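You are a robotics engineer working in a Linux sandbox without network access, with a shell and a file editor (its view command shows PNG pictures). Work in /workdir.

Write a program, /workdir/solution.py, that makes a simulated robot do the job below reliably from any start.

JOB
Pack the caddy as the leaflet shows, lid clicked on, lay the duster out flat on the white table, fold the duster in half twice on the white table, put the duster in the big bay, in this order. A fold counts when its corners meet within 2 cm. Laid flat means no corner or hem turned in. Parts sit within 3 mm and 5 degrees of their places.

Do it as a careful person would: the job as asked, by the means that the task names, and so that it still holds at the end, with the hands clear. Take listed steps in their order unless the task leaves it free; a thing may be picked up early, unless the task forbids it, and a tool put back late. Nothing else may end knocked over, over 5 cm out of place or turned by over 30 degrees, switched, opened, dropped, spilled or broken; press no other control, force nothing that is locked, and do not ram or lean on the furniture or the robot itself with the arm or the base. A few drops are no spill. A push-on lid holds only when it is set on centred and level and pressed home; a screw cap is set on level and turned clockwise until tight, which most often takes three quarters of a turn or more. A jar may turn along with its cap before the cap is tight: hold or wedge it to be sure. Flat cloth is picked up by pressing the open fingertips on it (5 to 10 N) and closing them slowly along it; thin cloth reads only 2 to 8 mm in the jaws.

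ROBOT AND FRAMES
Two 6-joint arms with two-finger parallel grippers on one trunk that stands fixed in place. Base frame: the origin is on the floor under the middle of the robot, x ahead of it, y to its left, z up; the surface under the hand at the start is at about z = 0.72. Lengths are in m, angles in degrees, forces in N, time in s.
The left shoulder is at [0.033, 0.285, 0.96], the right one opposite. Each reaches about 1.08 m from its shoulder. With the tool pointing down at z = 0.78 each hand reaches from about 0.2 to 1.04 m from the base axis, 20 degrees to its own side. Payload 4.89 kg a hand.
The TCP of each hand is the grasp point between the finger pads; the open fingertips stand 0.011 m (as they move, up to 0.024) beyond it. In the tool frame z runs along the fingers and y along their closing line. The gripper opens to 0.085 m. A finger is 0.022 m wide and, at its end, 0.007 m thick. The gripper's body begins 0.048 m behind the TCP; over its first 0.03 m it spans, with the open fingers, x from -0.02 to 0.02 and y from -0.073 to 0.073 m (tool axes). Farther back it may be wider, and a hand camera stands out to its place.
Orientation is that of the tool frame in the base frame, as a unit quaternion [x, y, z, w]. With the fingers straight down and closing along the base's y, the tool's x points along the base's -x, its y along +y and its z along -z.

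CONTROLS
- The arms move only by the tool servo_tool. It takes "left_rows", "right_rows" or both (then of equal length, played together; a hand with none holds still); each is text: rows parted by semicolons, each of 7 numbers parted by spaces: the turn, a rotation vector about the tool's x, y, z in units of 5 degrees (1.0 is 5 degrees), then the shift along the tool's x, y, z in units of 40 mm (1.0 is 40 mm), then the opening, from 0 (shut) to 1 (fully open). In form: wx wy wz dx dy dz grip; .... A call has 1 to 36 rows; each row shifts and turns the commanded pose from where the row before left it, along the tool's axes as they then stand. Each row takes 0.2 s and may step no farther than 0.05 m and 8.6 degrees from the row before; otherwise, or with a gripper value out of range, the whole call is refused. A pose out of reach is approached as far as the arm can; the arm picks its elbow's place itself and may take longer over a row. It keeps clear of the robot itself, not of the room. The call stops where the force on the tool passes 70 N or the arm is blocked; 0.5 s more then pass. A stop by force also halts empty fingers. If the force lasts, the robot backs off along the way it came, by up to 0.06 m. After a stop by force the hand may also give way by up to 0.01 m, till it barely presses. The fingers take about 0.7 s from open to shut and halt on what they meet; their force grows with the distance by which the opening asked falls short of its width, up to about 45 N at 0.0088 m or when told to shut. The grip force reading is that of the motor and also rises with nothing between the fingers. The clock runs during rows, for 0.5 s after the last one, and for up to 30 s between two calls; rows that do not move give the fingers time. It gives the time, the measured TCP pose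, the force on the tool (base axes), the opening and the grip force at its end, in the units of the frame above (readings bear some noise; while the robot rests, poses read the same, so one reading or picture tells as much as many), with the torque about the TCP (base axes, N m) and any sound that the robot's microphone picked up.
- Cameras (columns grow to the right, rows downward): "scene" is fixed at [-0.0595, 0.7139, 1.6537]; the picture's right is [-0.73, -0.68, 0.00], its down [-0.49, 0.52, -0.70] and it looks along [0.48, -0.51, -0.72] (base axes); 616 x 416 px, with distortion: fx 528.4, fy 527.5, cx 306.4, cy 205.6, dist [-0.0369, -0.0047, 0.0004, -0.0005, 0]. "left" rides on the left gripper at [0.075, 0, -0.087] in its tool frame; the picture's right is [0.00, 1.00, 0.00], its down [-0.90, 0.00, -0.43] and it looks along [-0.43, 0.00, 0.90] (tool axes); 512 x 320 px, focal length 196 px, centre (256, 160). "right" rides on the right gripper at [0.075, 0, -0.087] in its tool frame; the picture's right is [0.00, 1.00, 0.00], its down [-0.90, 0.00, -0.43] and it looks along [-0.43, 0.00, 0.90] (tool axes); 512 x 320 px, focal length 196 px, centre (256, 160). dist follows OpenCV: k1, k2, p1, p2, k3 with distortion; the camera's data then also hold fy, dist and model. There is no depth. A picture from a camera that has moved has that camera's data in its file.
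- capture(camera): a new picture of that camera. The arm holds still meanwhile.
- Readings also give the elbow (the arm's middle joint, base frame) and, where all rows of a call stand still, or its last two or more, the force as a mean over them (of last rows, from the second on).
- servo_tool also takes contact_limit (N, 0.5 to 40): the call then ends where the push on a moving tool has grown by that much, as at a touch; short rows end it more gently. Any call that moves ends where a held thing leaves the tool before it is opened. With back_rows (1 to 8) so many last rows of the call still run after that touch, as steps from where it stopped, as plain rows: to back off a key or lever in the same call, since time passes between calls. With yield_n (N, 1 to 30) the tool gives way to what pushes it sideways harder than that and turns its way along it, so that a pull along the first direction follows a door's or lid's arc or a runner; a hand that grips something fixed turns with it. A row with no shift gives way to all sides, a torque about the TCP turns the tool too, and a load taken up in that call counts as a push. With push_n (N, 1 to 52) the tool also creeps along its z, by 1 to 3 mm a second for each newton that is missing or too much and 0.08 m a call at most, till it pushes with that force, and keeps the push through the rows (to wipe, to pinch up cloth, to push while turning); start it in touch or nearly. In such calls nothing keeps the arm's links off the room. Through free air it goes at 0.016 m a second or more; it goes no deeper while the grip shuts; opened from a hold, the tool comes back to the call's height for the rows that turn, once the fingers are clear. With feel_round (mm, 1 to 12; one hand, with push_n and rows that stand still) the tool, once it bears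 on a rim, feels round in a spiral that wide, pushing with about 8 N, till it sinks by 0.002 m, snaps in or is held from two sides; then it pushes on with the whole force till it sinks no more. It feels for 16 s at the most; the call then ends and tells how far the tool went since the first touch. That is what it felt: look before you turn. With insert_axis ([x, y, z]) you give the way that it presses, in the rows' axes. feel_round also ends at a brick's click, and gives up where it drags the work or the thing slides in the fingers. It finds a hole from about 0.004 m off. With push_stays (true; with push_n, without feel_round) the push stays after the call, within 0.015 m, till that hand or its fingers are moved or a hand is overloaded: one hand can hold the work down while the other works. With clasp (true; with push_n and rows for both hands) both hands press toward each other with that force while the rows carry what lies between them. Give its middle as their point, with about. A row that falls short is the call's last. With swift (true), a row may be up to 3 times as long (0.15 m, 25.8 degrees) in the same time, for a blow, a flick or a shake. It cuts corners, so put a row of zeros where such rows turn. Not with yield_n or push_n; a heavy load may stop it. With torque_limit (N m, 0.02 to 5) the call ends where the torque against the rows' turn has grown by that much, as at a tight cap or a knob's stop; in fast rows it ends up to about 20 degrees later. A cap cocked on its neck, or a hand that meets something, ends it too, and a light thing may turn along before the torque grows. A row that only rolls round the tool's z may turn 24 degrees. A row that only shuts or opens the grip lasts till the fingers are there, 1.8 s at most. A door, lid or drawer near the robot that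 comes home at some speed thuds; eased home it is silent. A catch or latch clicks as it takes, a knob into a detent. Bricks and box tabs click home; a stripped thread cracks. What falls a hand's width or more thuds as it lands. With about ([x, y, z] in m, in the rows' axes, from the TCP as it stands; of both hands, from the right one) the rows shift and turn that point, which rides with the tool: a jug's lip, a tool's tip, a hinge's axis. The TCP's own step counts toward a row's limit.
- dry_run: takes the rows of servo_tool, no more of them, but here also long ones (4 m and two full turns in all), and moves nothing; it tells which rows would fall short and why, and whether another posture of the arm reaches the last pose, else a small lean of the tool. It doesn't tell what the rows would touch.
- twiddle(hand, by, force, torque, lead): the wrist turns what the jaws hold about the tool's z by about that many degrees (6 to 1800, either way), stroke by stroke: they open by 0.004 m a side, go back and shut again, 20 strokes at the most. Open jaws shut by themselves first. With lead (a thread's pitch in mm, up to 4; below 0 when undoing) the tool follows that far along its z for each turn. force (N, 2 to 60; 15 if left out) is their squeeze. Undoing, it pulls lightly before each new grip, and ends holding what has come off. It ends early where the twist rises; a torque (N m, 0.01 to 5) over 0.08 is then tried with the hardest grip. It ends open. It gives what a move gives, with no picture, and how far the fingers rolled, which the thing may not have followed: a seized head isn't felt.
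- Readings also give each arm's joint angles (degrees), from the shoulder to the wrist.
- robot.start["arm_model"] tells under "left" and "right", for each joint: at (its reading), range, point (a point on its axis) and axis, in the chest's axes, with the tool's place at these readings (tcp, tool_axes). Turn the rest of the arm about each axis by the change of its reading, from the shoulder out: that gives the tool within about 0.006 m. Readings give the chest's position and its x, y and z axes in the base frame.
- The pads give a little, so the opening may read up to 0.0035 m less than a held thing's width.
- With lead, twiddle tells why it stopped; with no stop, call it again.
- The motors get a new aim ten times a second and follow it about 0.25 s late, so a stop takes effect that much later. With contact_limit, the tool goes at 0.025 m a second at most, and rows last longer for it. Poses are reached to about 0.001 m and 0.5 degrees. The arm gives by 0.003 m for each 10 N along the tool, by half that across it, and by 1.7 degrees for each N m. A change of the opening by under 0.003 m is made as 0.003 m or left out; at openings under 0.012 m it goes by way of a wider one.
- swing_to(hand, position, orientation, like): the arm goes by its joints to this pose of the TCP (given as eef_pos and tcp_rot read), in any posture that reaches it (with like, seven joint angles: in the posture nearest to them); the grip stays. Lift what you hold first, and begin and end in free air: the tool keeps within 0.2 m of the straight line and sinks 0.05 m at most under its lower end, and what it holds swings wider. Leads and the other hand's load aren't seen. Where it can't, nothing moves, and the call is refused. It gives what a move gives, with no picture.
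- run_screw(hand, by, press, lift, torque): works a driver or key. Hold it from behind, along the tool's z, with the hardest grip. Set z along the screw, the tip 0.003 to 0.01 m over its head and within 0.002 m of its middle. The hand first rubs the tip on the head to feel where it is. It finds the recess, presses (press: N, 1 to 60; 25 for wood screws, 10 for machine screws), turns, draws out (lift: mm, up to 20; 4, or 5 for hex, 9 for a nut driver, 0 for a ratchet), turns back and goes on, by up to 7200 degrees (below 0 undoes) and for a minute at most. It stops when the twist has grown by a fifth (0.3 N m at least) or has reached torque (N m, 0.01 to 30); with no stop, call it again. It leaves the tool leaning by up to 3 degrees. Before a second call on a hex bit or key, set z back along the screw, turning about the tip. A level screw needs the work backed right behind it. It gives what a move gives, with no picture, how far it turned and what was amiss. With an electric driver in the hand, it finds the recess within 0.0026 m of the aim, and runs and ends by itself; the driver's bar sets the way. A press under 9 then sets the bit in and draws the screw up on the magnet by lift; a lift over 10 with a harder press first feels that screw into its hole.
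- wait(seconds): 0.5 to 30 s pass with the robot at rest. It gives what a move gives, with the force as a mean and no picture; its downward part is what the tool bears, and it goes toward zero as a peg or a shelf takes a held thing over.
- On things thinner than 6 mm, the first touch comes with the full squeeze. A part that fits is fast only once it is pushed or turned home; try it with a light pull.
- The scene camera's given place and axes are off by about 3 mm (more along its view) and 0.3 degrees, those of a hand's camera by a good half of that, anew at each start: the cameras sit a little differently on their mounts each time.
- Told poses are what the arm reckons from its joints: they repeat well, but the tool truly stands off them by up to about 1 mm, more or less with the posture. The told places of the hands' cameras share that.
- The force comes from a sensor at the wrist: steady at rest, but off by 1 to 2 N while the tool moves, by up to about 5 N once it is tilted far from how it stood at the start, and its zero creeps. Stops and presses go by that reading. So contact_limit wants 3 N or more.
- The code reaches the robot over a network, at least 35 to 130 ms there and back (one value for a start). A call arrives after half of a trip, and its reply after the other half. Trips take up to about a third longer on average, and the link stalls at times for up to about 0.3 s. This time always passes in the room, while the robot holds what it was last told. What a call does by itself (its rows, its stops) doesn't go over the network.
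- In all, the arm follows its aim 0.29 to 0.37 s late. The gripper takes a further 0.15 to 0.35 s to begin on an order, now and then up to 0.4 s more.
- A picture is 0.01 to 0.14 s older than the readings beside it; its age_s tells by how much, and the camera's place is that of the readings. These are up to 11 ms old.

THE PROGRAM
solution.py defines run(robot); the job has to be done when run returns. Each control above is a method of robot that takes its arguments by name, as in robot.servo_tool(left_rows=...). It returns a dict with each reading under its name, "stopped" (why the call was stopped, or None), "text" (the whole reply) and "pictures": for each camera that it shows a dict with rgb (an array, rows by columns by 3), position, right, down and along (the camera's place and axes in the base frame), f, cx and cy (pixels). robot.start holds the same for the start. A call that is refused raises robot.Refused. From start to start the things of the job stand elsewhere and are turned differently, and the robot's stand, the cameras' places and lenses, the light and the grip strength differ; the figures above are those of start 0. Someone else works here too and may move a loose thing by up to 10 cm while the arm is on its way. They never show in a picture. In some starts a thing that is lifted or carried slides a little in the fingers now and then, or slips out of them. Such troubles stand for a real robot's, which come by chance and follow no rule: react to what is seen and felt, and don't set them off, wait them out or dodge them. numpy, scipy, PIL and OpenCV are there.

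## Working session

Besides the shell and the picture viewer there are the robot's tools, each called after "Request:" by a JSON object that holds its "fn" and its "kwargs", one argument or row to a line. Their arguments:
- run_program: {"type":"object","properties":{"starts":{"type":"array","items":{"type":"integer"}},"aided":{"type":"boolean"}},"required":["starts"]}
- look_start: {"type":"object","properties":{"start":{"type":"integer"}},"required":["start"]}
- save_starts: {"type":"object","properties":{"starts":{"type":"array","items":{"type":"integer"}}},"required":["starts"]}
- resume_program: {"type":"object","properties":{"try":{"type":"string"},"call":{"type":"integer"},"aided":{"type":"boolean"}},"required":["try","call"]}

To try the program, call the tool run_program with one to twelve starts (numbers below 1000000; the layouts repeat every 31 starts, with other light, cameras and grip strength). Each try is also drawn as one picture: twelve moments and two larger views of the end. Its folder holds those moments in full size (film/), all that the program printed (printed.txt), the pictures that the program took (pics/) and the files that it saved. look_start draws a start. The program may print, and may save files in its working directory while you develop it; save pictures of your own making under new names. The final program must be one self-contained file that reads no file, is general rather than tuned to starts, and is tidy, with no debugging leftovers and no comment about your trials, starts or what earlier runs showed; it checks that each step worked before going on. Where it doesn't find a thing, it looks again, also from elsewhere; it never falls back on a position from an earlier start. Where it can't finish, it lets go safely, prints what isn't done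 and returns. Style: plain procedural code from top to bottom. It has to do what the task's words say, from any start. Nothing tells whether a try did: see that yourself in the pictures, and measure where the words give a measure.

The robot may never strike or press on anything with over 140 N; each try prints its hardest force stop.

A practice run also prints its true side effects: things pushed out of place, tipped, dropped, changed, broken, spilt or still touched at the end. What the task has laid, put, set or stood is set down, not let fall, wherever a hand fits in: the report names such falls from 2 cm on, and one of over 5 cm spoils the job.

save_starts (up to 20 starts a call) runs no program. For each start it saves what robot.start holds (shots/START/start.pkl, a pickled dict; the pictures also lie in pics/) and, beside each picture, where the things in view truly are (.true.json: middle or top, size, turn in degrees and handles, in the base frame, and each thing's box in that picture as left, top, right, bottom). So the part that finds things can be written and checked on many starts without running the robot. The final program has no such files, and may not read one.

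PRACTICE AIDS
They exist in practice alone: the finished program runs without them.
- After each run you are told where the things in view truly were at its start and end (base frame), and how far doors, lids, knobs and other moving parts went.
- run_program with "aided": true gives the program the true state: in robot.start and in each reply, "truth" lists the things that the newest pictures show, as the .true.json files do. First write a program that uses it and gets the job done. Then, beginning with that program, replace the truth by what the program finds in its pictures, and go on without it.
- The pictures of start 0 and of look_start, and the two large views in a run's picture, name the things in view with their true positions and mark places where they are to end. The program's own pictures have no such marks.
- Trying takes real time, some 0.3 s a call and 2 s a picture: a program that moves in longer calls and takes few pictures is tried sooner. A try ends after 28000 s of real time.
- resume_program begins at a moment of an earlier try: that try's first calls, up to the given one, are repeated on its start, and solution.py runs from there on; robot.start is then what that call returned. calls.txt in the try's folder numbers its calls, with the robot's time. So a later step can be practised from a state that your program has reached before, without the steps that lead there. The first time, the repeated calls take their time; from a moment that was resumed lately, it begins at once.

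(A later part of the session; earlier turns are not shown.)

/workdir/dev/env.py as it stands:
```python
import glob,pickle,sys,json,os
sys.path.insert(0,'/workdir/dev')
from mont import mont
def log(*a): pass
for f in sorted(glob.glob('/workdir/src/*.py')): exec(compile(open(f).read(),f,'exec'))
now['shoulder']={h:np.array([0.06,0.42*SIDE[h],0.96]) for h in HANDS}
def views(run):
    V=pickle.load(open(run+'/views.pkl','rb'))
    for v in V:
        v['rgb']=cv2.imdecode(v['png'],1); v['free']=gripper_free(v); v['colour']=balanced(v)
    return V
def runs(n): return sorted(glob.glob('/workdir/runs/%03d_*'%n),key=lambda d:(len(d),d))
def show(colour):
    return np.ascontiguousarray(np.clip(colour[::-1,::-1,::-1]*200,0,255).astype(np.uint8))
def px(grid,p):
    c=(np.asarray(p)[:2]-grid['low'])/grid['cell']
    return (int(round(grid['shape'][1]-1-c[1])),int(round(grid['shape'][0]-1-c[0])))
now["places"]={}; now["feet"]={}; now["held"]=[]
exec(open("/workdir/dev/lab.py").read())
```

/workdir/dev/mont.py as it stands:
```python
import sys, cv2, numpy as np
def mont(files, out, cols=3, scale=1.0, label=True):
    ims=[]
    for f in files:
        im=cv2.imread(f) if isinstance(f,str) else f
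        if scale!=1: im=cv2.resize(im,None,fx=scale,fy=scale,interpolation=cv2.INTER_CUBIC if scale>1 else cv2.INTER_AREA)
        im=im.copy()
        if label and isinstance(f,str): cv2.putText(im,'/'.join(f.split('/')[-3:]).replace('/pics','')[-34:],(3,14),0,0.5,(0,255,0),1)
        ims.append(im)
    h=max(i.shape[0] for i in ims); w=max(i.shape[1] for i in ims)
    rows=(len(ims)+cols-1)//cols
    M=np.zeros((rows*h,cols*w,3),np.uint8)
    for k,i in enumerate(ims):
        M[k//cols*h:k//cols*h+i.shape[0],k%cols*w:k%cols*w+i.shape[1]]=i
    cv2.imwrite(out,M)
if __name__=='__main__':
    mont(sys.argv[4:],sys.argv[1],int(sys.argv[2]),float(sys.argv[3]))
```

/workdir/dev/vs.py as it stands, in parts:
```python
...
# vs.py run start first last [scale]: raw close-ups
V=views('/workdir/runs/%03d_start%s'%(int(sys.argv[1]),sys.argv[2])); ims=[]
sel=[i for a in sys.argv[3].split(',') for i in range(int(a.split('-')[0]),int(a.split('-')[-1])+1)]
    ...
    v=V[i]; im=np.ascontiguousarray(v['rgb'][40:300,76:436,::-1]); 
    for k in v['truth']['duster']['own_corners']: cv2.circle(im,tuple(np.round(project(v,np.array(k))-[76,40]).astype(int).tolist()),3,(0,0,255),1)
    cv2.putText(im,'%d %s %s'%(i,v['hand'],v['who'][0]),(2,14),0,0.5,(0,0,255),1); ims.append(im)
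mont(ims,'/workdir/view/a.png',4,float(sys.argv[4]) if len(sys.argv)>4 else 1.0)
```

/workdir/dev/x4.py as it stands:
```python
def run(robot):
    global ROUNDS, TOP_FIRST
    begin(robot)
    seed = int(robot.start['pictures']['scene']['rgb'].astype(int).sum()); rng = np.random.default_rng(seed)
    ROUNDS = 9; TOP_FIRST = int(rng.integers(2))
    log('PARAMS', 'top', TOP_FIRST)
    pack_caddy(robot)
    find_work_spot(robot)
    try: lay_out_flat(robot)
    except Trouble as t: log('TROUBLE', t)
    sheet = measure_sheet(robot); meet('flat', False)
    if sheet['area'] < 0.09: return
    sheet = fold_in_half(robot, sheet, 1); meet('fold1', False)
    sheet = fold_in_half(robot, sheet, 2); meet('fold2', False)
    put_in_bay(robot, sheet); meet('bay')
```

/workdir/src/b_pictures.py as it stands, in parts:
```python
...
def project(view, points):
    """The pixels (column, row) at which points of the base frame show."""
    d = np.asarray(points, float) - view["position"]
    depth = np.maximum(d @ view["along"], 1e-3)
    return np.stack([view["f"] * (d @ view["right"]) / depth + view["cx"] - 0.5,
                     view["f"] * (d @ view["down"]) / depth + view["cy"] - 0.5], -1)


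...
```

```bash
cd /workdir/dev; python3 - <<'E'
from env import *
for s in (202,213):
    V=views('/workdir/runs/047_start%d'%s); print(s,[(i,v['hand'][0],v['who'][0]) for i,v in enumerate(V) if 'fold_in_half' in v['who']][:14])
E
python3 - <<'E'
import re
for s,a in ((202,74),(213,110)):
    L=open('/workdir/runs/047_start%d/log.txt'%s).read().split('LAY %d'%a)[1].split('MEET')[0].split('\n'); last=None
    for k,l in enumerate(L):
        if l.startswith(('SHARE','PINCH','TARGET')): print('  ',l[:110])
        if l.startswith('#') and L[k+1].startswith('   K'):
            K=re.search(r'\[\[.*?\]\]',L[k+1]).group()
            P=re.findall(r' ([LR])\d+\[([^|]*)\|[^\]]*\] F(\[[^\]]*\]) w(\S+)',l)
            if K!=last: print('  %-10s'%l.split()[2].split('<')[0][:10],K.replace(',',''),*['%s %s w%.1f'%(h,' '.join('%.0f'%(float(x)*1000) for x in v.split()),float(w)*1000) for h,v,f,w in P])
            last=K
E
cat > vs2.py <<'E'
from env import *
# vs2.py run start:views ... : zoomed close-ups
ims=[]
for a in sys.argv[2:]:
    s,sel=a.split(':'); V=views('/workdir/runs/%03d_start%s'%(int(sys.argv[1]),s))
    for i in [i for a in sel.split(',') for i in range(int(a.split('-')[0]),int(a.split('-')[-1])+1)]:
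        v=V[i]; im=cv2.resize(np.ascontiguousarray(v['rgb'][110:270,156:356,::-1]),None,fx=2,fy=2,interpolation=cv2.INTER_CUBIC)
        for k in v['truth']['duster']['own_corners']: cv2.circle(im,tuple(np.round(2*(project(v,np.array(k))-[156,110])).astype(int).tolist()),3,(0,0,255),1)
        cv2.putText(im,'%s.%d %s %s'%(s,i,v['hand'],v['who'][0]),(2,14),0,0.5,(0,0,255),1); ims.append(im)
mont(ims,'/workdir/view/a.png',4,1.0)
E
python3 vs2.py 47 202:75,77,79,81,83,85,76,86 213:111,113,115,117,119,121,112,122
```

```text
202 [(75, 'l', 'pinch'), (76, 'r', 'pinch'), (77, 'l', 'left_behind'), (78, 'r', 'left_behind'), (79, 'l', 'aimed'), (80, 'r', 'aimed'), (81, 'l', 'let_go'), (82, 'r', 'let_go'), (83, 'l', 'let_go'), (84, 'r', 'let_go'), (85, 'l', 'let_go'), (86, 'r', 'let_go'), (87, 'r', 'overhead'), (88, 'r', 'overhead')]
213 [(111, 'l', 'pinch'), (112, 'r', 'pinch'), (113, 'l', 'left_behind'), (114, 'r', 'left_behind'), (115, 'l', 'aimed'), (116, 'r', 'aimed'), (117, 'l', 'let_go'), (118, 'r', 'let_go'), (119, 'l', 'let_go'), (120, 'r', 'let_go'), (121, 'l', 'let_go'), (122, 'r', 'let_go'), (123, 'r', 'overhead'), (124, 'r', 'overhead')]
  take_hold  [[885 -393 721] [558 -371 729] [578 -42 730] [898 -72 737]] L 574 -330 807 w56.9 R 870 -350 802 w57.6
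  press_even [[885 -393 721] [559 -371 729] [578 -42 730] [898 -72 737]] L 578 -358 742 w57.6
   SHARE left 0.0009 0.4487 [-1.5, 2.4, 12.3] 0.0029
  pinch      [[877 -399 721] [573 -332 734] [571 -48 730] [893 -77 737]] L 580 -334 747 w2.4
  pinch      [[874 -400 721] [569 -326 735] [571 -47 730] [892 -78 738]] L 576 -327 748 w2.4
   PINCH left 0.057 0.0009 [9.9747, -0.7113] 0.0024
  press_even [[873 -400 721] [569 -326 735] [571 -47 730] [892 -78 738]] R 868 -378 748 w57.6
  press_even [[874 -400 721] [569 -326 735] [572 -47 730] [892 -78 738]] R 868 -378 740 w58.3
   SHARE right 0.0009 0.5162 [-4.2, 0.0, 12.0] 0.0005
  press_even [[874 -400 721] [569 -325 735] [572 -47 730] [892 -78 738]] R 868 -378 740 w58.3
   SHARE right 0.0006 0.5289 [-4.4, 0.1, 11.8] 0.0005
  press_even [[874 -400 721] [569 -326 735] [572 -47 730] [892 -78 738]] R 868 -378 740 w58.8
   SHARE right 0.0003 0.2776 [-3.1, 0.3, 11.3] 0.0005
  pinch      [[869 -351 720] [569 -326 735] [577 -45 730] [896 -86 736]] R 871 -351 746 w1.9
  pinch      [[866 -349 721] [569 -325 735] [576 -45 730] [896 -86 736]] R 869 -349 746 w1.9
   PINCH right 0.057 0.0003 [0.0, 0.0] 0.0019
  carry_thro [[872 -316 764] [578 -299 777] [577 -45 730] [897 -85 735]] L 587 -300 788 w2.4 R 874 -315 788 w1.9
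  carry_thro [[879 -176 774] [585 -160 789] [577 -45 730] [897 -85 733]] L 594 -160 800 w2.4 R 881 -175 799 w1.9
   TARGET left [0.5805, -0.0485] [-0.0024, -0.0036] [[0.0033, 0.0037], [-0.1111, -0.0103]]
   TARGET right [0.8996, -0.0723] [-0.0051, -0.0108] [[-0.0128, -0.002], [-0.1046, -0.0152]]
  carry_thro [[876 -105 728] [589 -81 741] [579 -32 728] [893 -82 741]] L 598 -82 752 w2.4 R 879 -104 752 w1.9
  let_go     [[885 -92 730] [589 -68 743] [575 -33 729] [894 -41 734]] L 600 -62 750 w39.6 R 881 -84 751 w39.6
  let_go     [[891 -82 729] [588 -64 744] [571 -36 727] [897 -37 736]] L 600 -62 799 w39.6 R 881 -84 801 w39.6
  stroke_fla [[890 -81 730] [587 -69 746] [571 -36 727] [897 -37 736]] L 595 -106 755 w12.7
  stroke_fla [[890 -81 730] [586 -74 744] [572 -36 728] [897 -37 736]] L 596 -106 747 w12.7
  stroke_fla [[890 -81 730] [578 -56 741] [571 -38 728] [897 -37 736]] L 600 -68 733 w85.2
  stroke_fla [[890 -81 730] [577 -62 742] [572 -37 728] [897 -37 736]] L 599 -68 779 w84.5
  stroke_fla [[867 -39 729] [581 -38 731] [574 -35 721] [902 -23 721]] R 880 -90 733 w84.5
  stroke_fla [[867 -38 733] [581 -40 734] [574 -35 721] [899 -24 732]] R 880 -89 778 w83.3
  take_hold  [[783 -374 721] [464 -342 738] [475 -26 725] [810 -40 721]] L 483 -305 804 w57.3 R 769 -328 802 w57.6
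  press_even [[783 -374 721] [468 -338 741] [475 -26 725] [810 -40 721]] L 479 -334 740 w57.9
   SHARE left 0.0009 0.2562 [-1.8, 1.9, 10.5] 0.0004
  pinch      [[782 -374 721] [482 -307 727] [475 -26 725] [810 -40 721]] L 482 -310 745 w3.3
  pinch      [[780 -375 721] [481 -301 728] [474 -26 724] [810 -41 721]] L 481 -302 746 w2.7
   PINCH left 0.057 0.0009 [0.0, 0.0] 0.0027
   SHARE right 0.0009 0.4373 [-3.4, 0.3, 11.2] 0.0012
  pinch      [[784 -331 720] [481 -301 728] [476 -25 725] [811 -44 722]] R 770 -333 745 w2.7
  pinch      [[782 -328 722] [481 -301 728] [476 -24 724] [811 -44 722]] R 768 -327 747 w2.1
   PINCH right 0.057 0.0009 [0.0, 0.0] 0.0021
  carry_thro [[790 -294 764] [490 -279 771] [476 -24 725] [811 -44 722]] L 489 -280 789 w2.7 R 776 -294 789 w2.1
  carry_thro [[796 -155 773] [495 -140 782] [476 -24 725] [811 -44 722]] L 495 -141 799 w2.7 R 782 -154 799 w2.1
   TARGET left [0.4913, -0.0235] [0.0126, 0.0009] [[-0.0012, 0.0153], [-0.1162, -0.0091]]
   TARGET right [0.8089, -0.0403] [-0.001, -0.0005] [[-0.0035, 0.0023], [-0.1151, -0.0075]]
  carry_thro [[802 -73 726] [510 -57 734] [476 -24 721] [810 -38 721]] L 509 -57 752 w2.7 R 788 -72 752 w2.1
  let_go     [[802 -49 740] [510 -43 722] [476 -24 721] [811 -37 721]] L 509 -37 750 w39.6 R 790 -52 750 w40.5
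  stroke_fla [[802 -49 740] [510 -42 721] [476 -24 721] [811 -37 721]] L 508 -80 747 w12.9
  stroke_fla [[802 -49 740] [506 -44 721] [476 -23 721] [811 -37 721]] L 511 -43 733 w85.2
  stroke_fla [[802 -49 740] [506 -43 721] [476 -22 721] [811 -37 721]] L 510 -42 780 w84.3
  stroke_fla [[803 -49 740] [506 -43 721] [476 -22 721] [811 -37 721]] R 788 -95 748 w13.2
  stroke_fla [[804 -43 734] [506 -43 721] [476 -22 721] [812 -39 721]] R 790 -57 734 w85.2
  stroke_fla [[804 -42 734] [506 -43 721] [476 -22 721] [812 -39 721]] R 790 -58 779 w84.3
```

View /workdir/view/a.png

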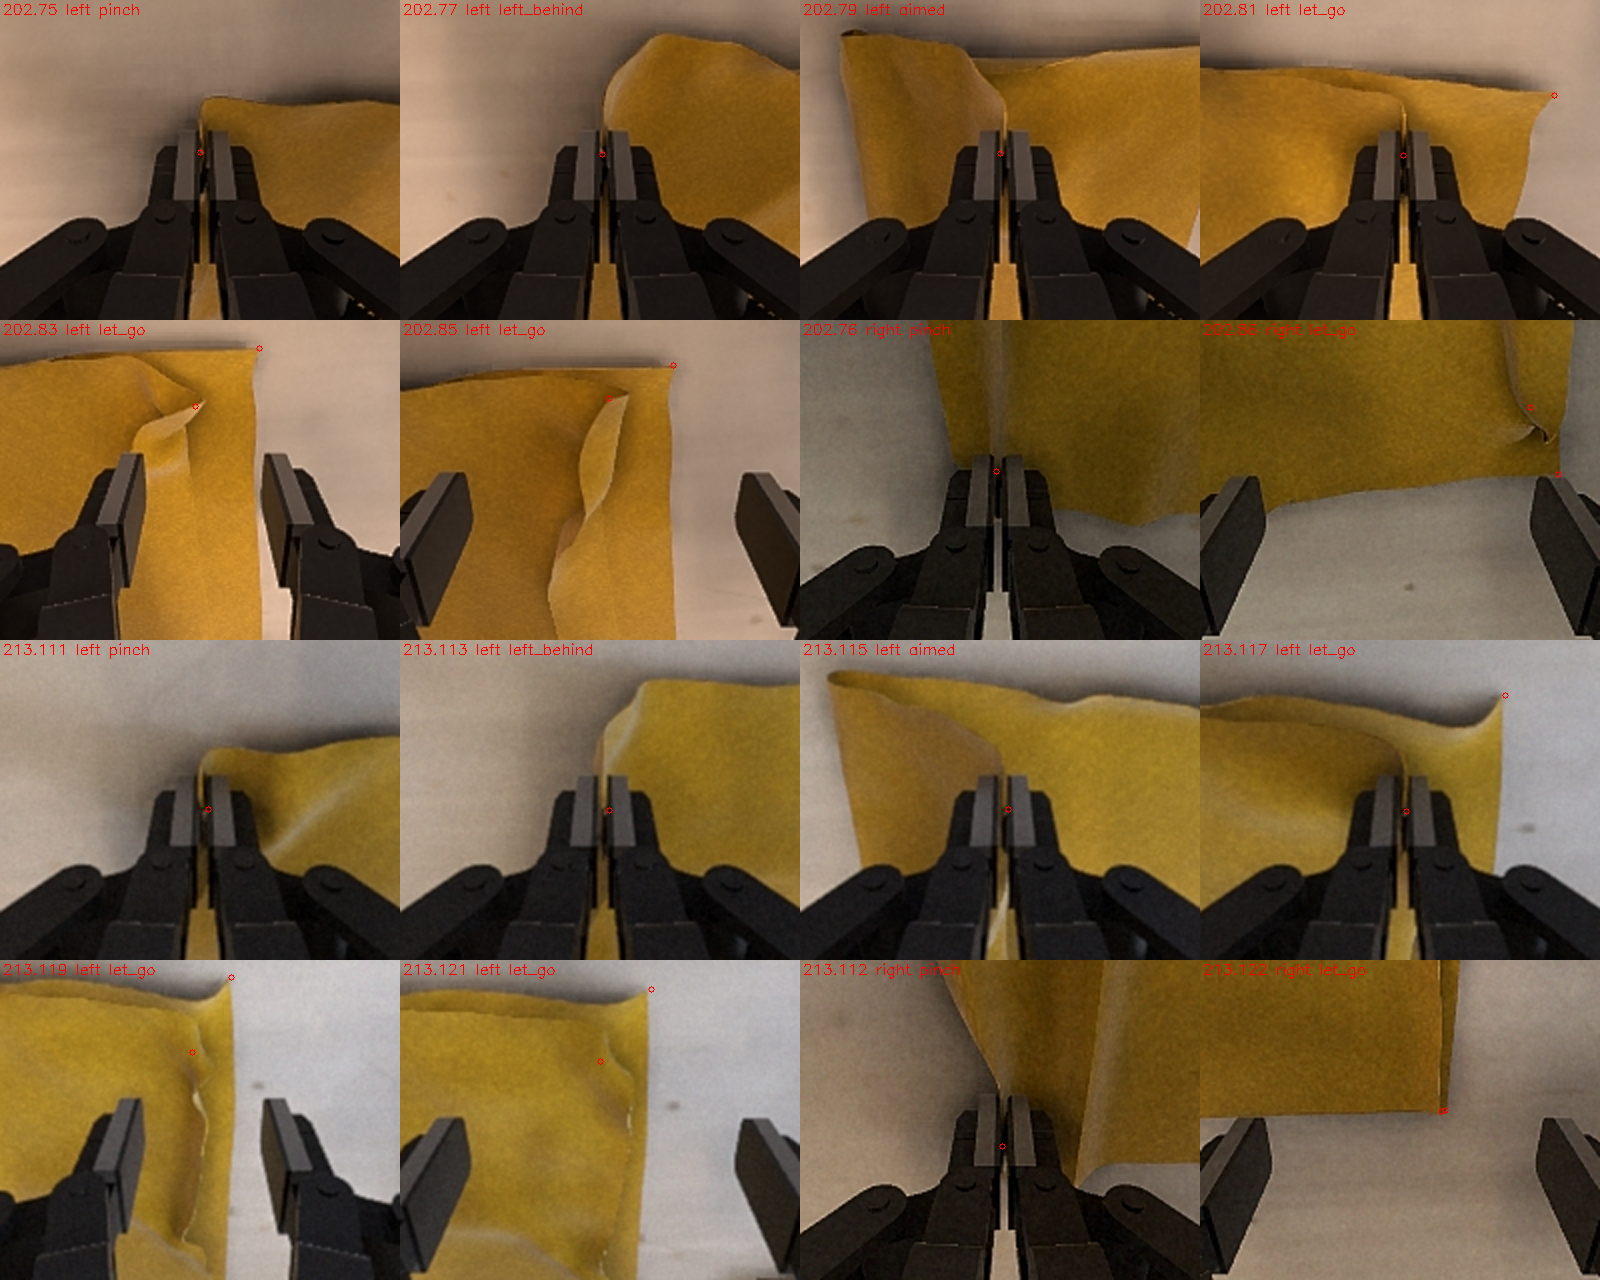

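```bash
cd /workdir; wc -l src/*.py dev/lab.py dev/x4.py
```

```text
  259 src/a_motion.py
  109 src/b_pictures.py
  380 src/c_things.py
  518 src/d_packing.py
   93 src/e_duster_look.py
  501 src/f_duster.py
   29 dev/lab.py
   15 dev/x4.py
 1904 total
```

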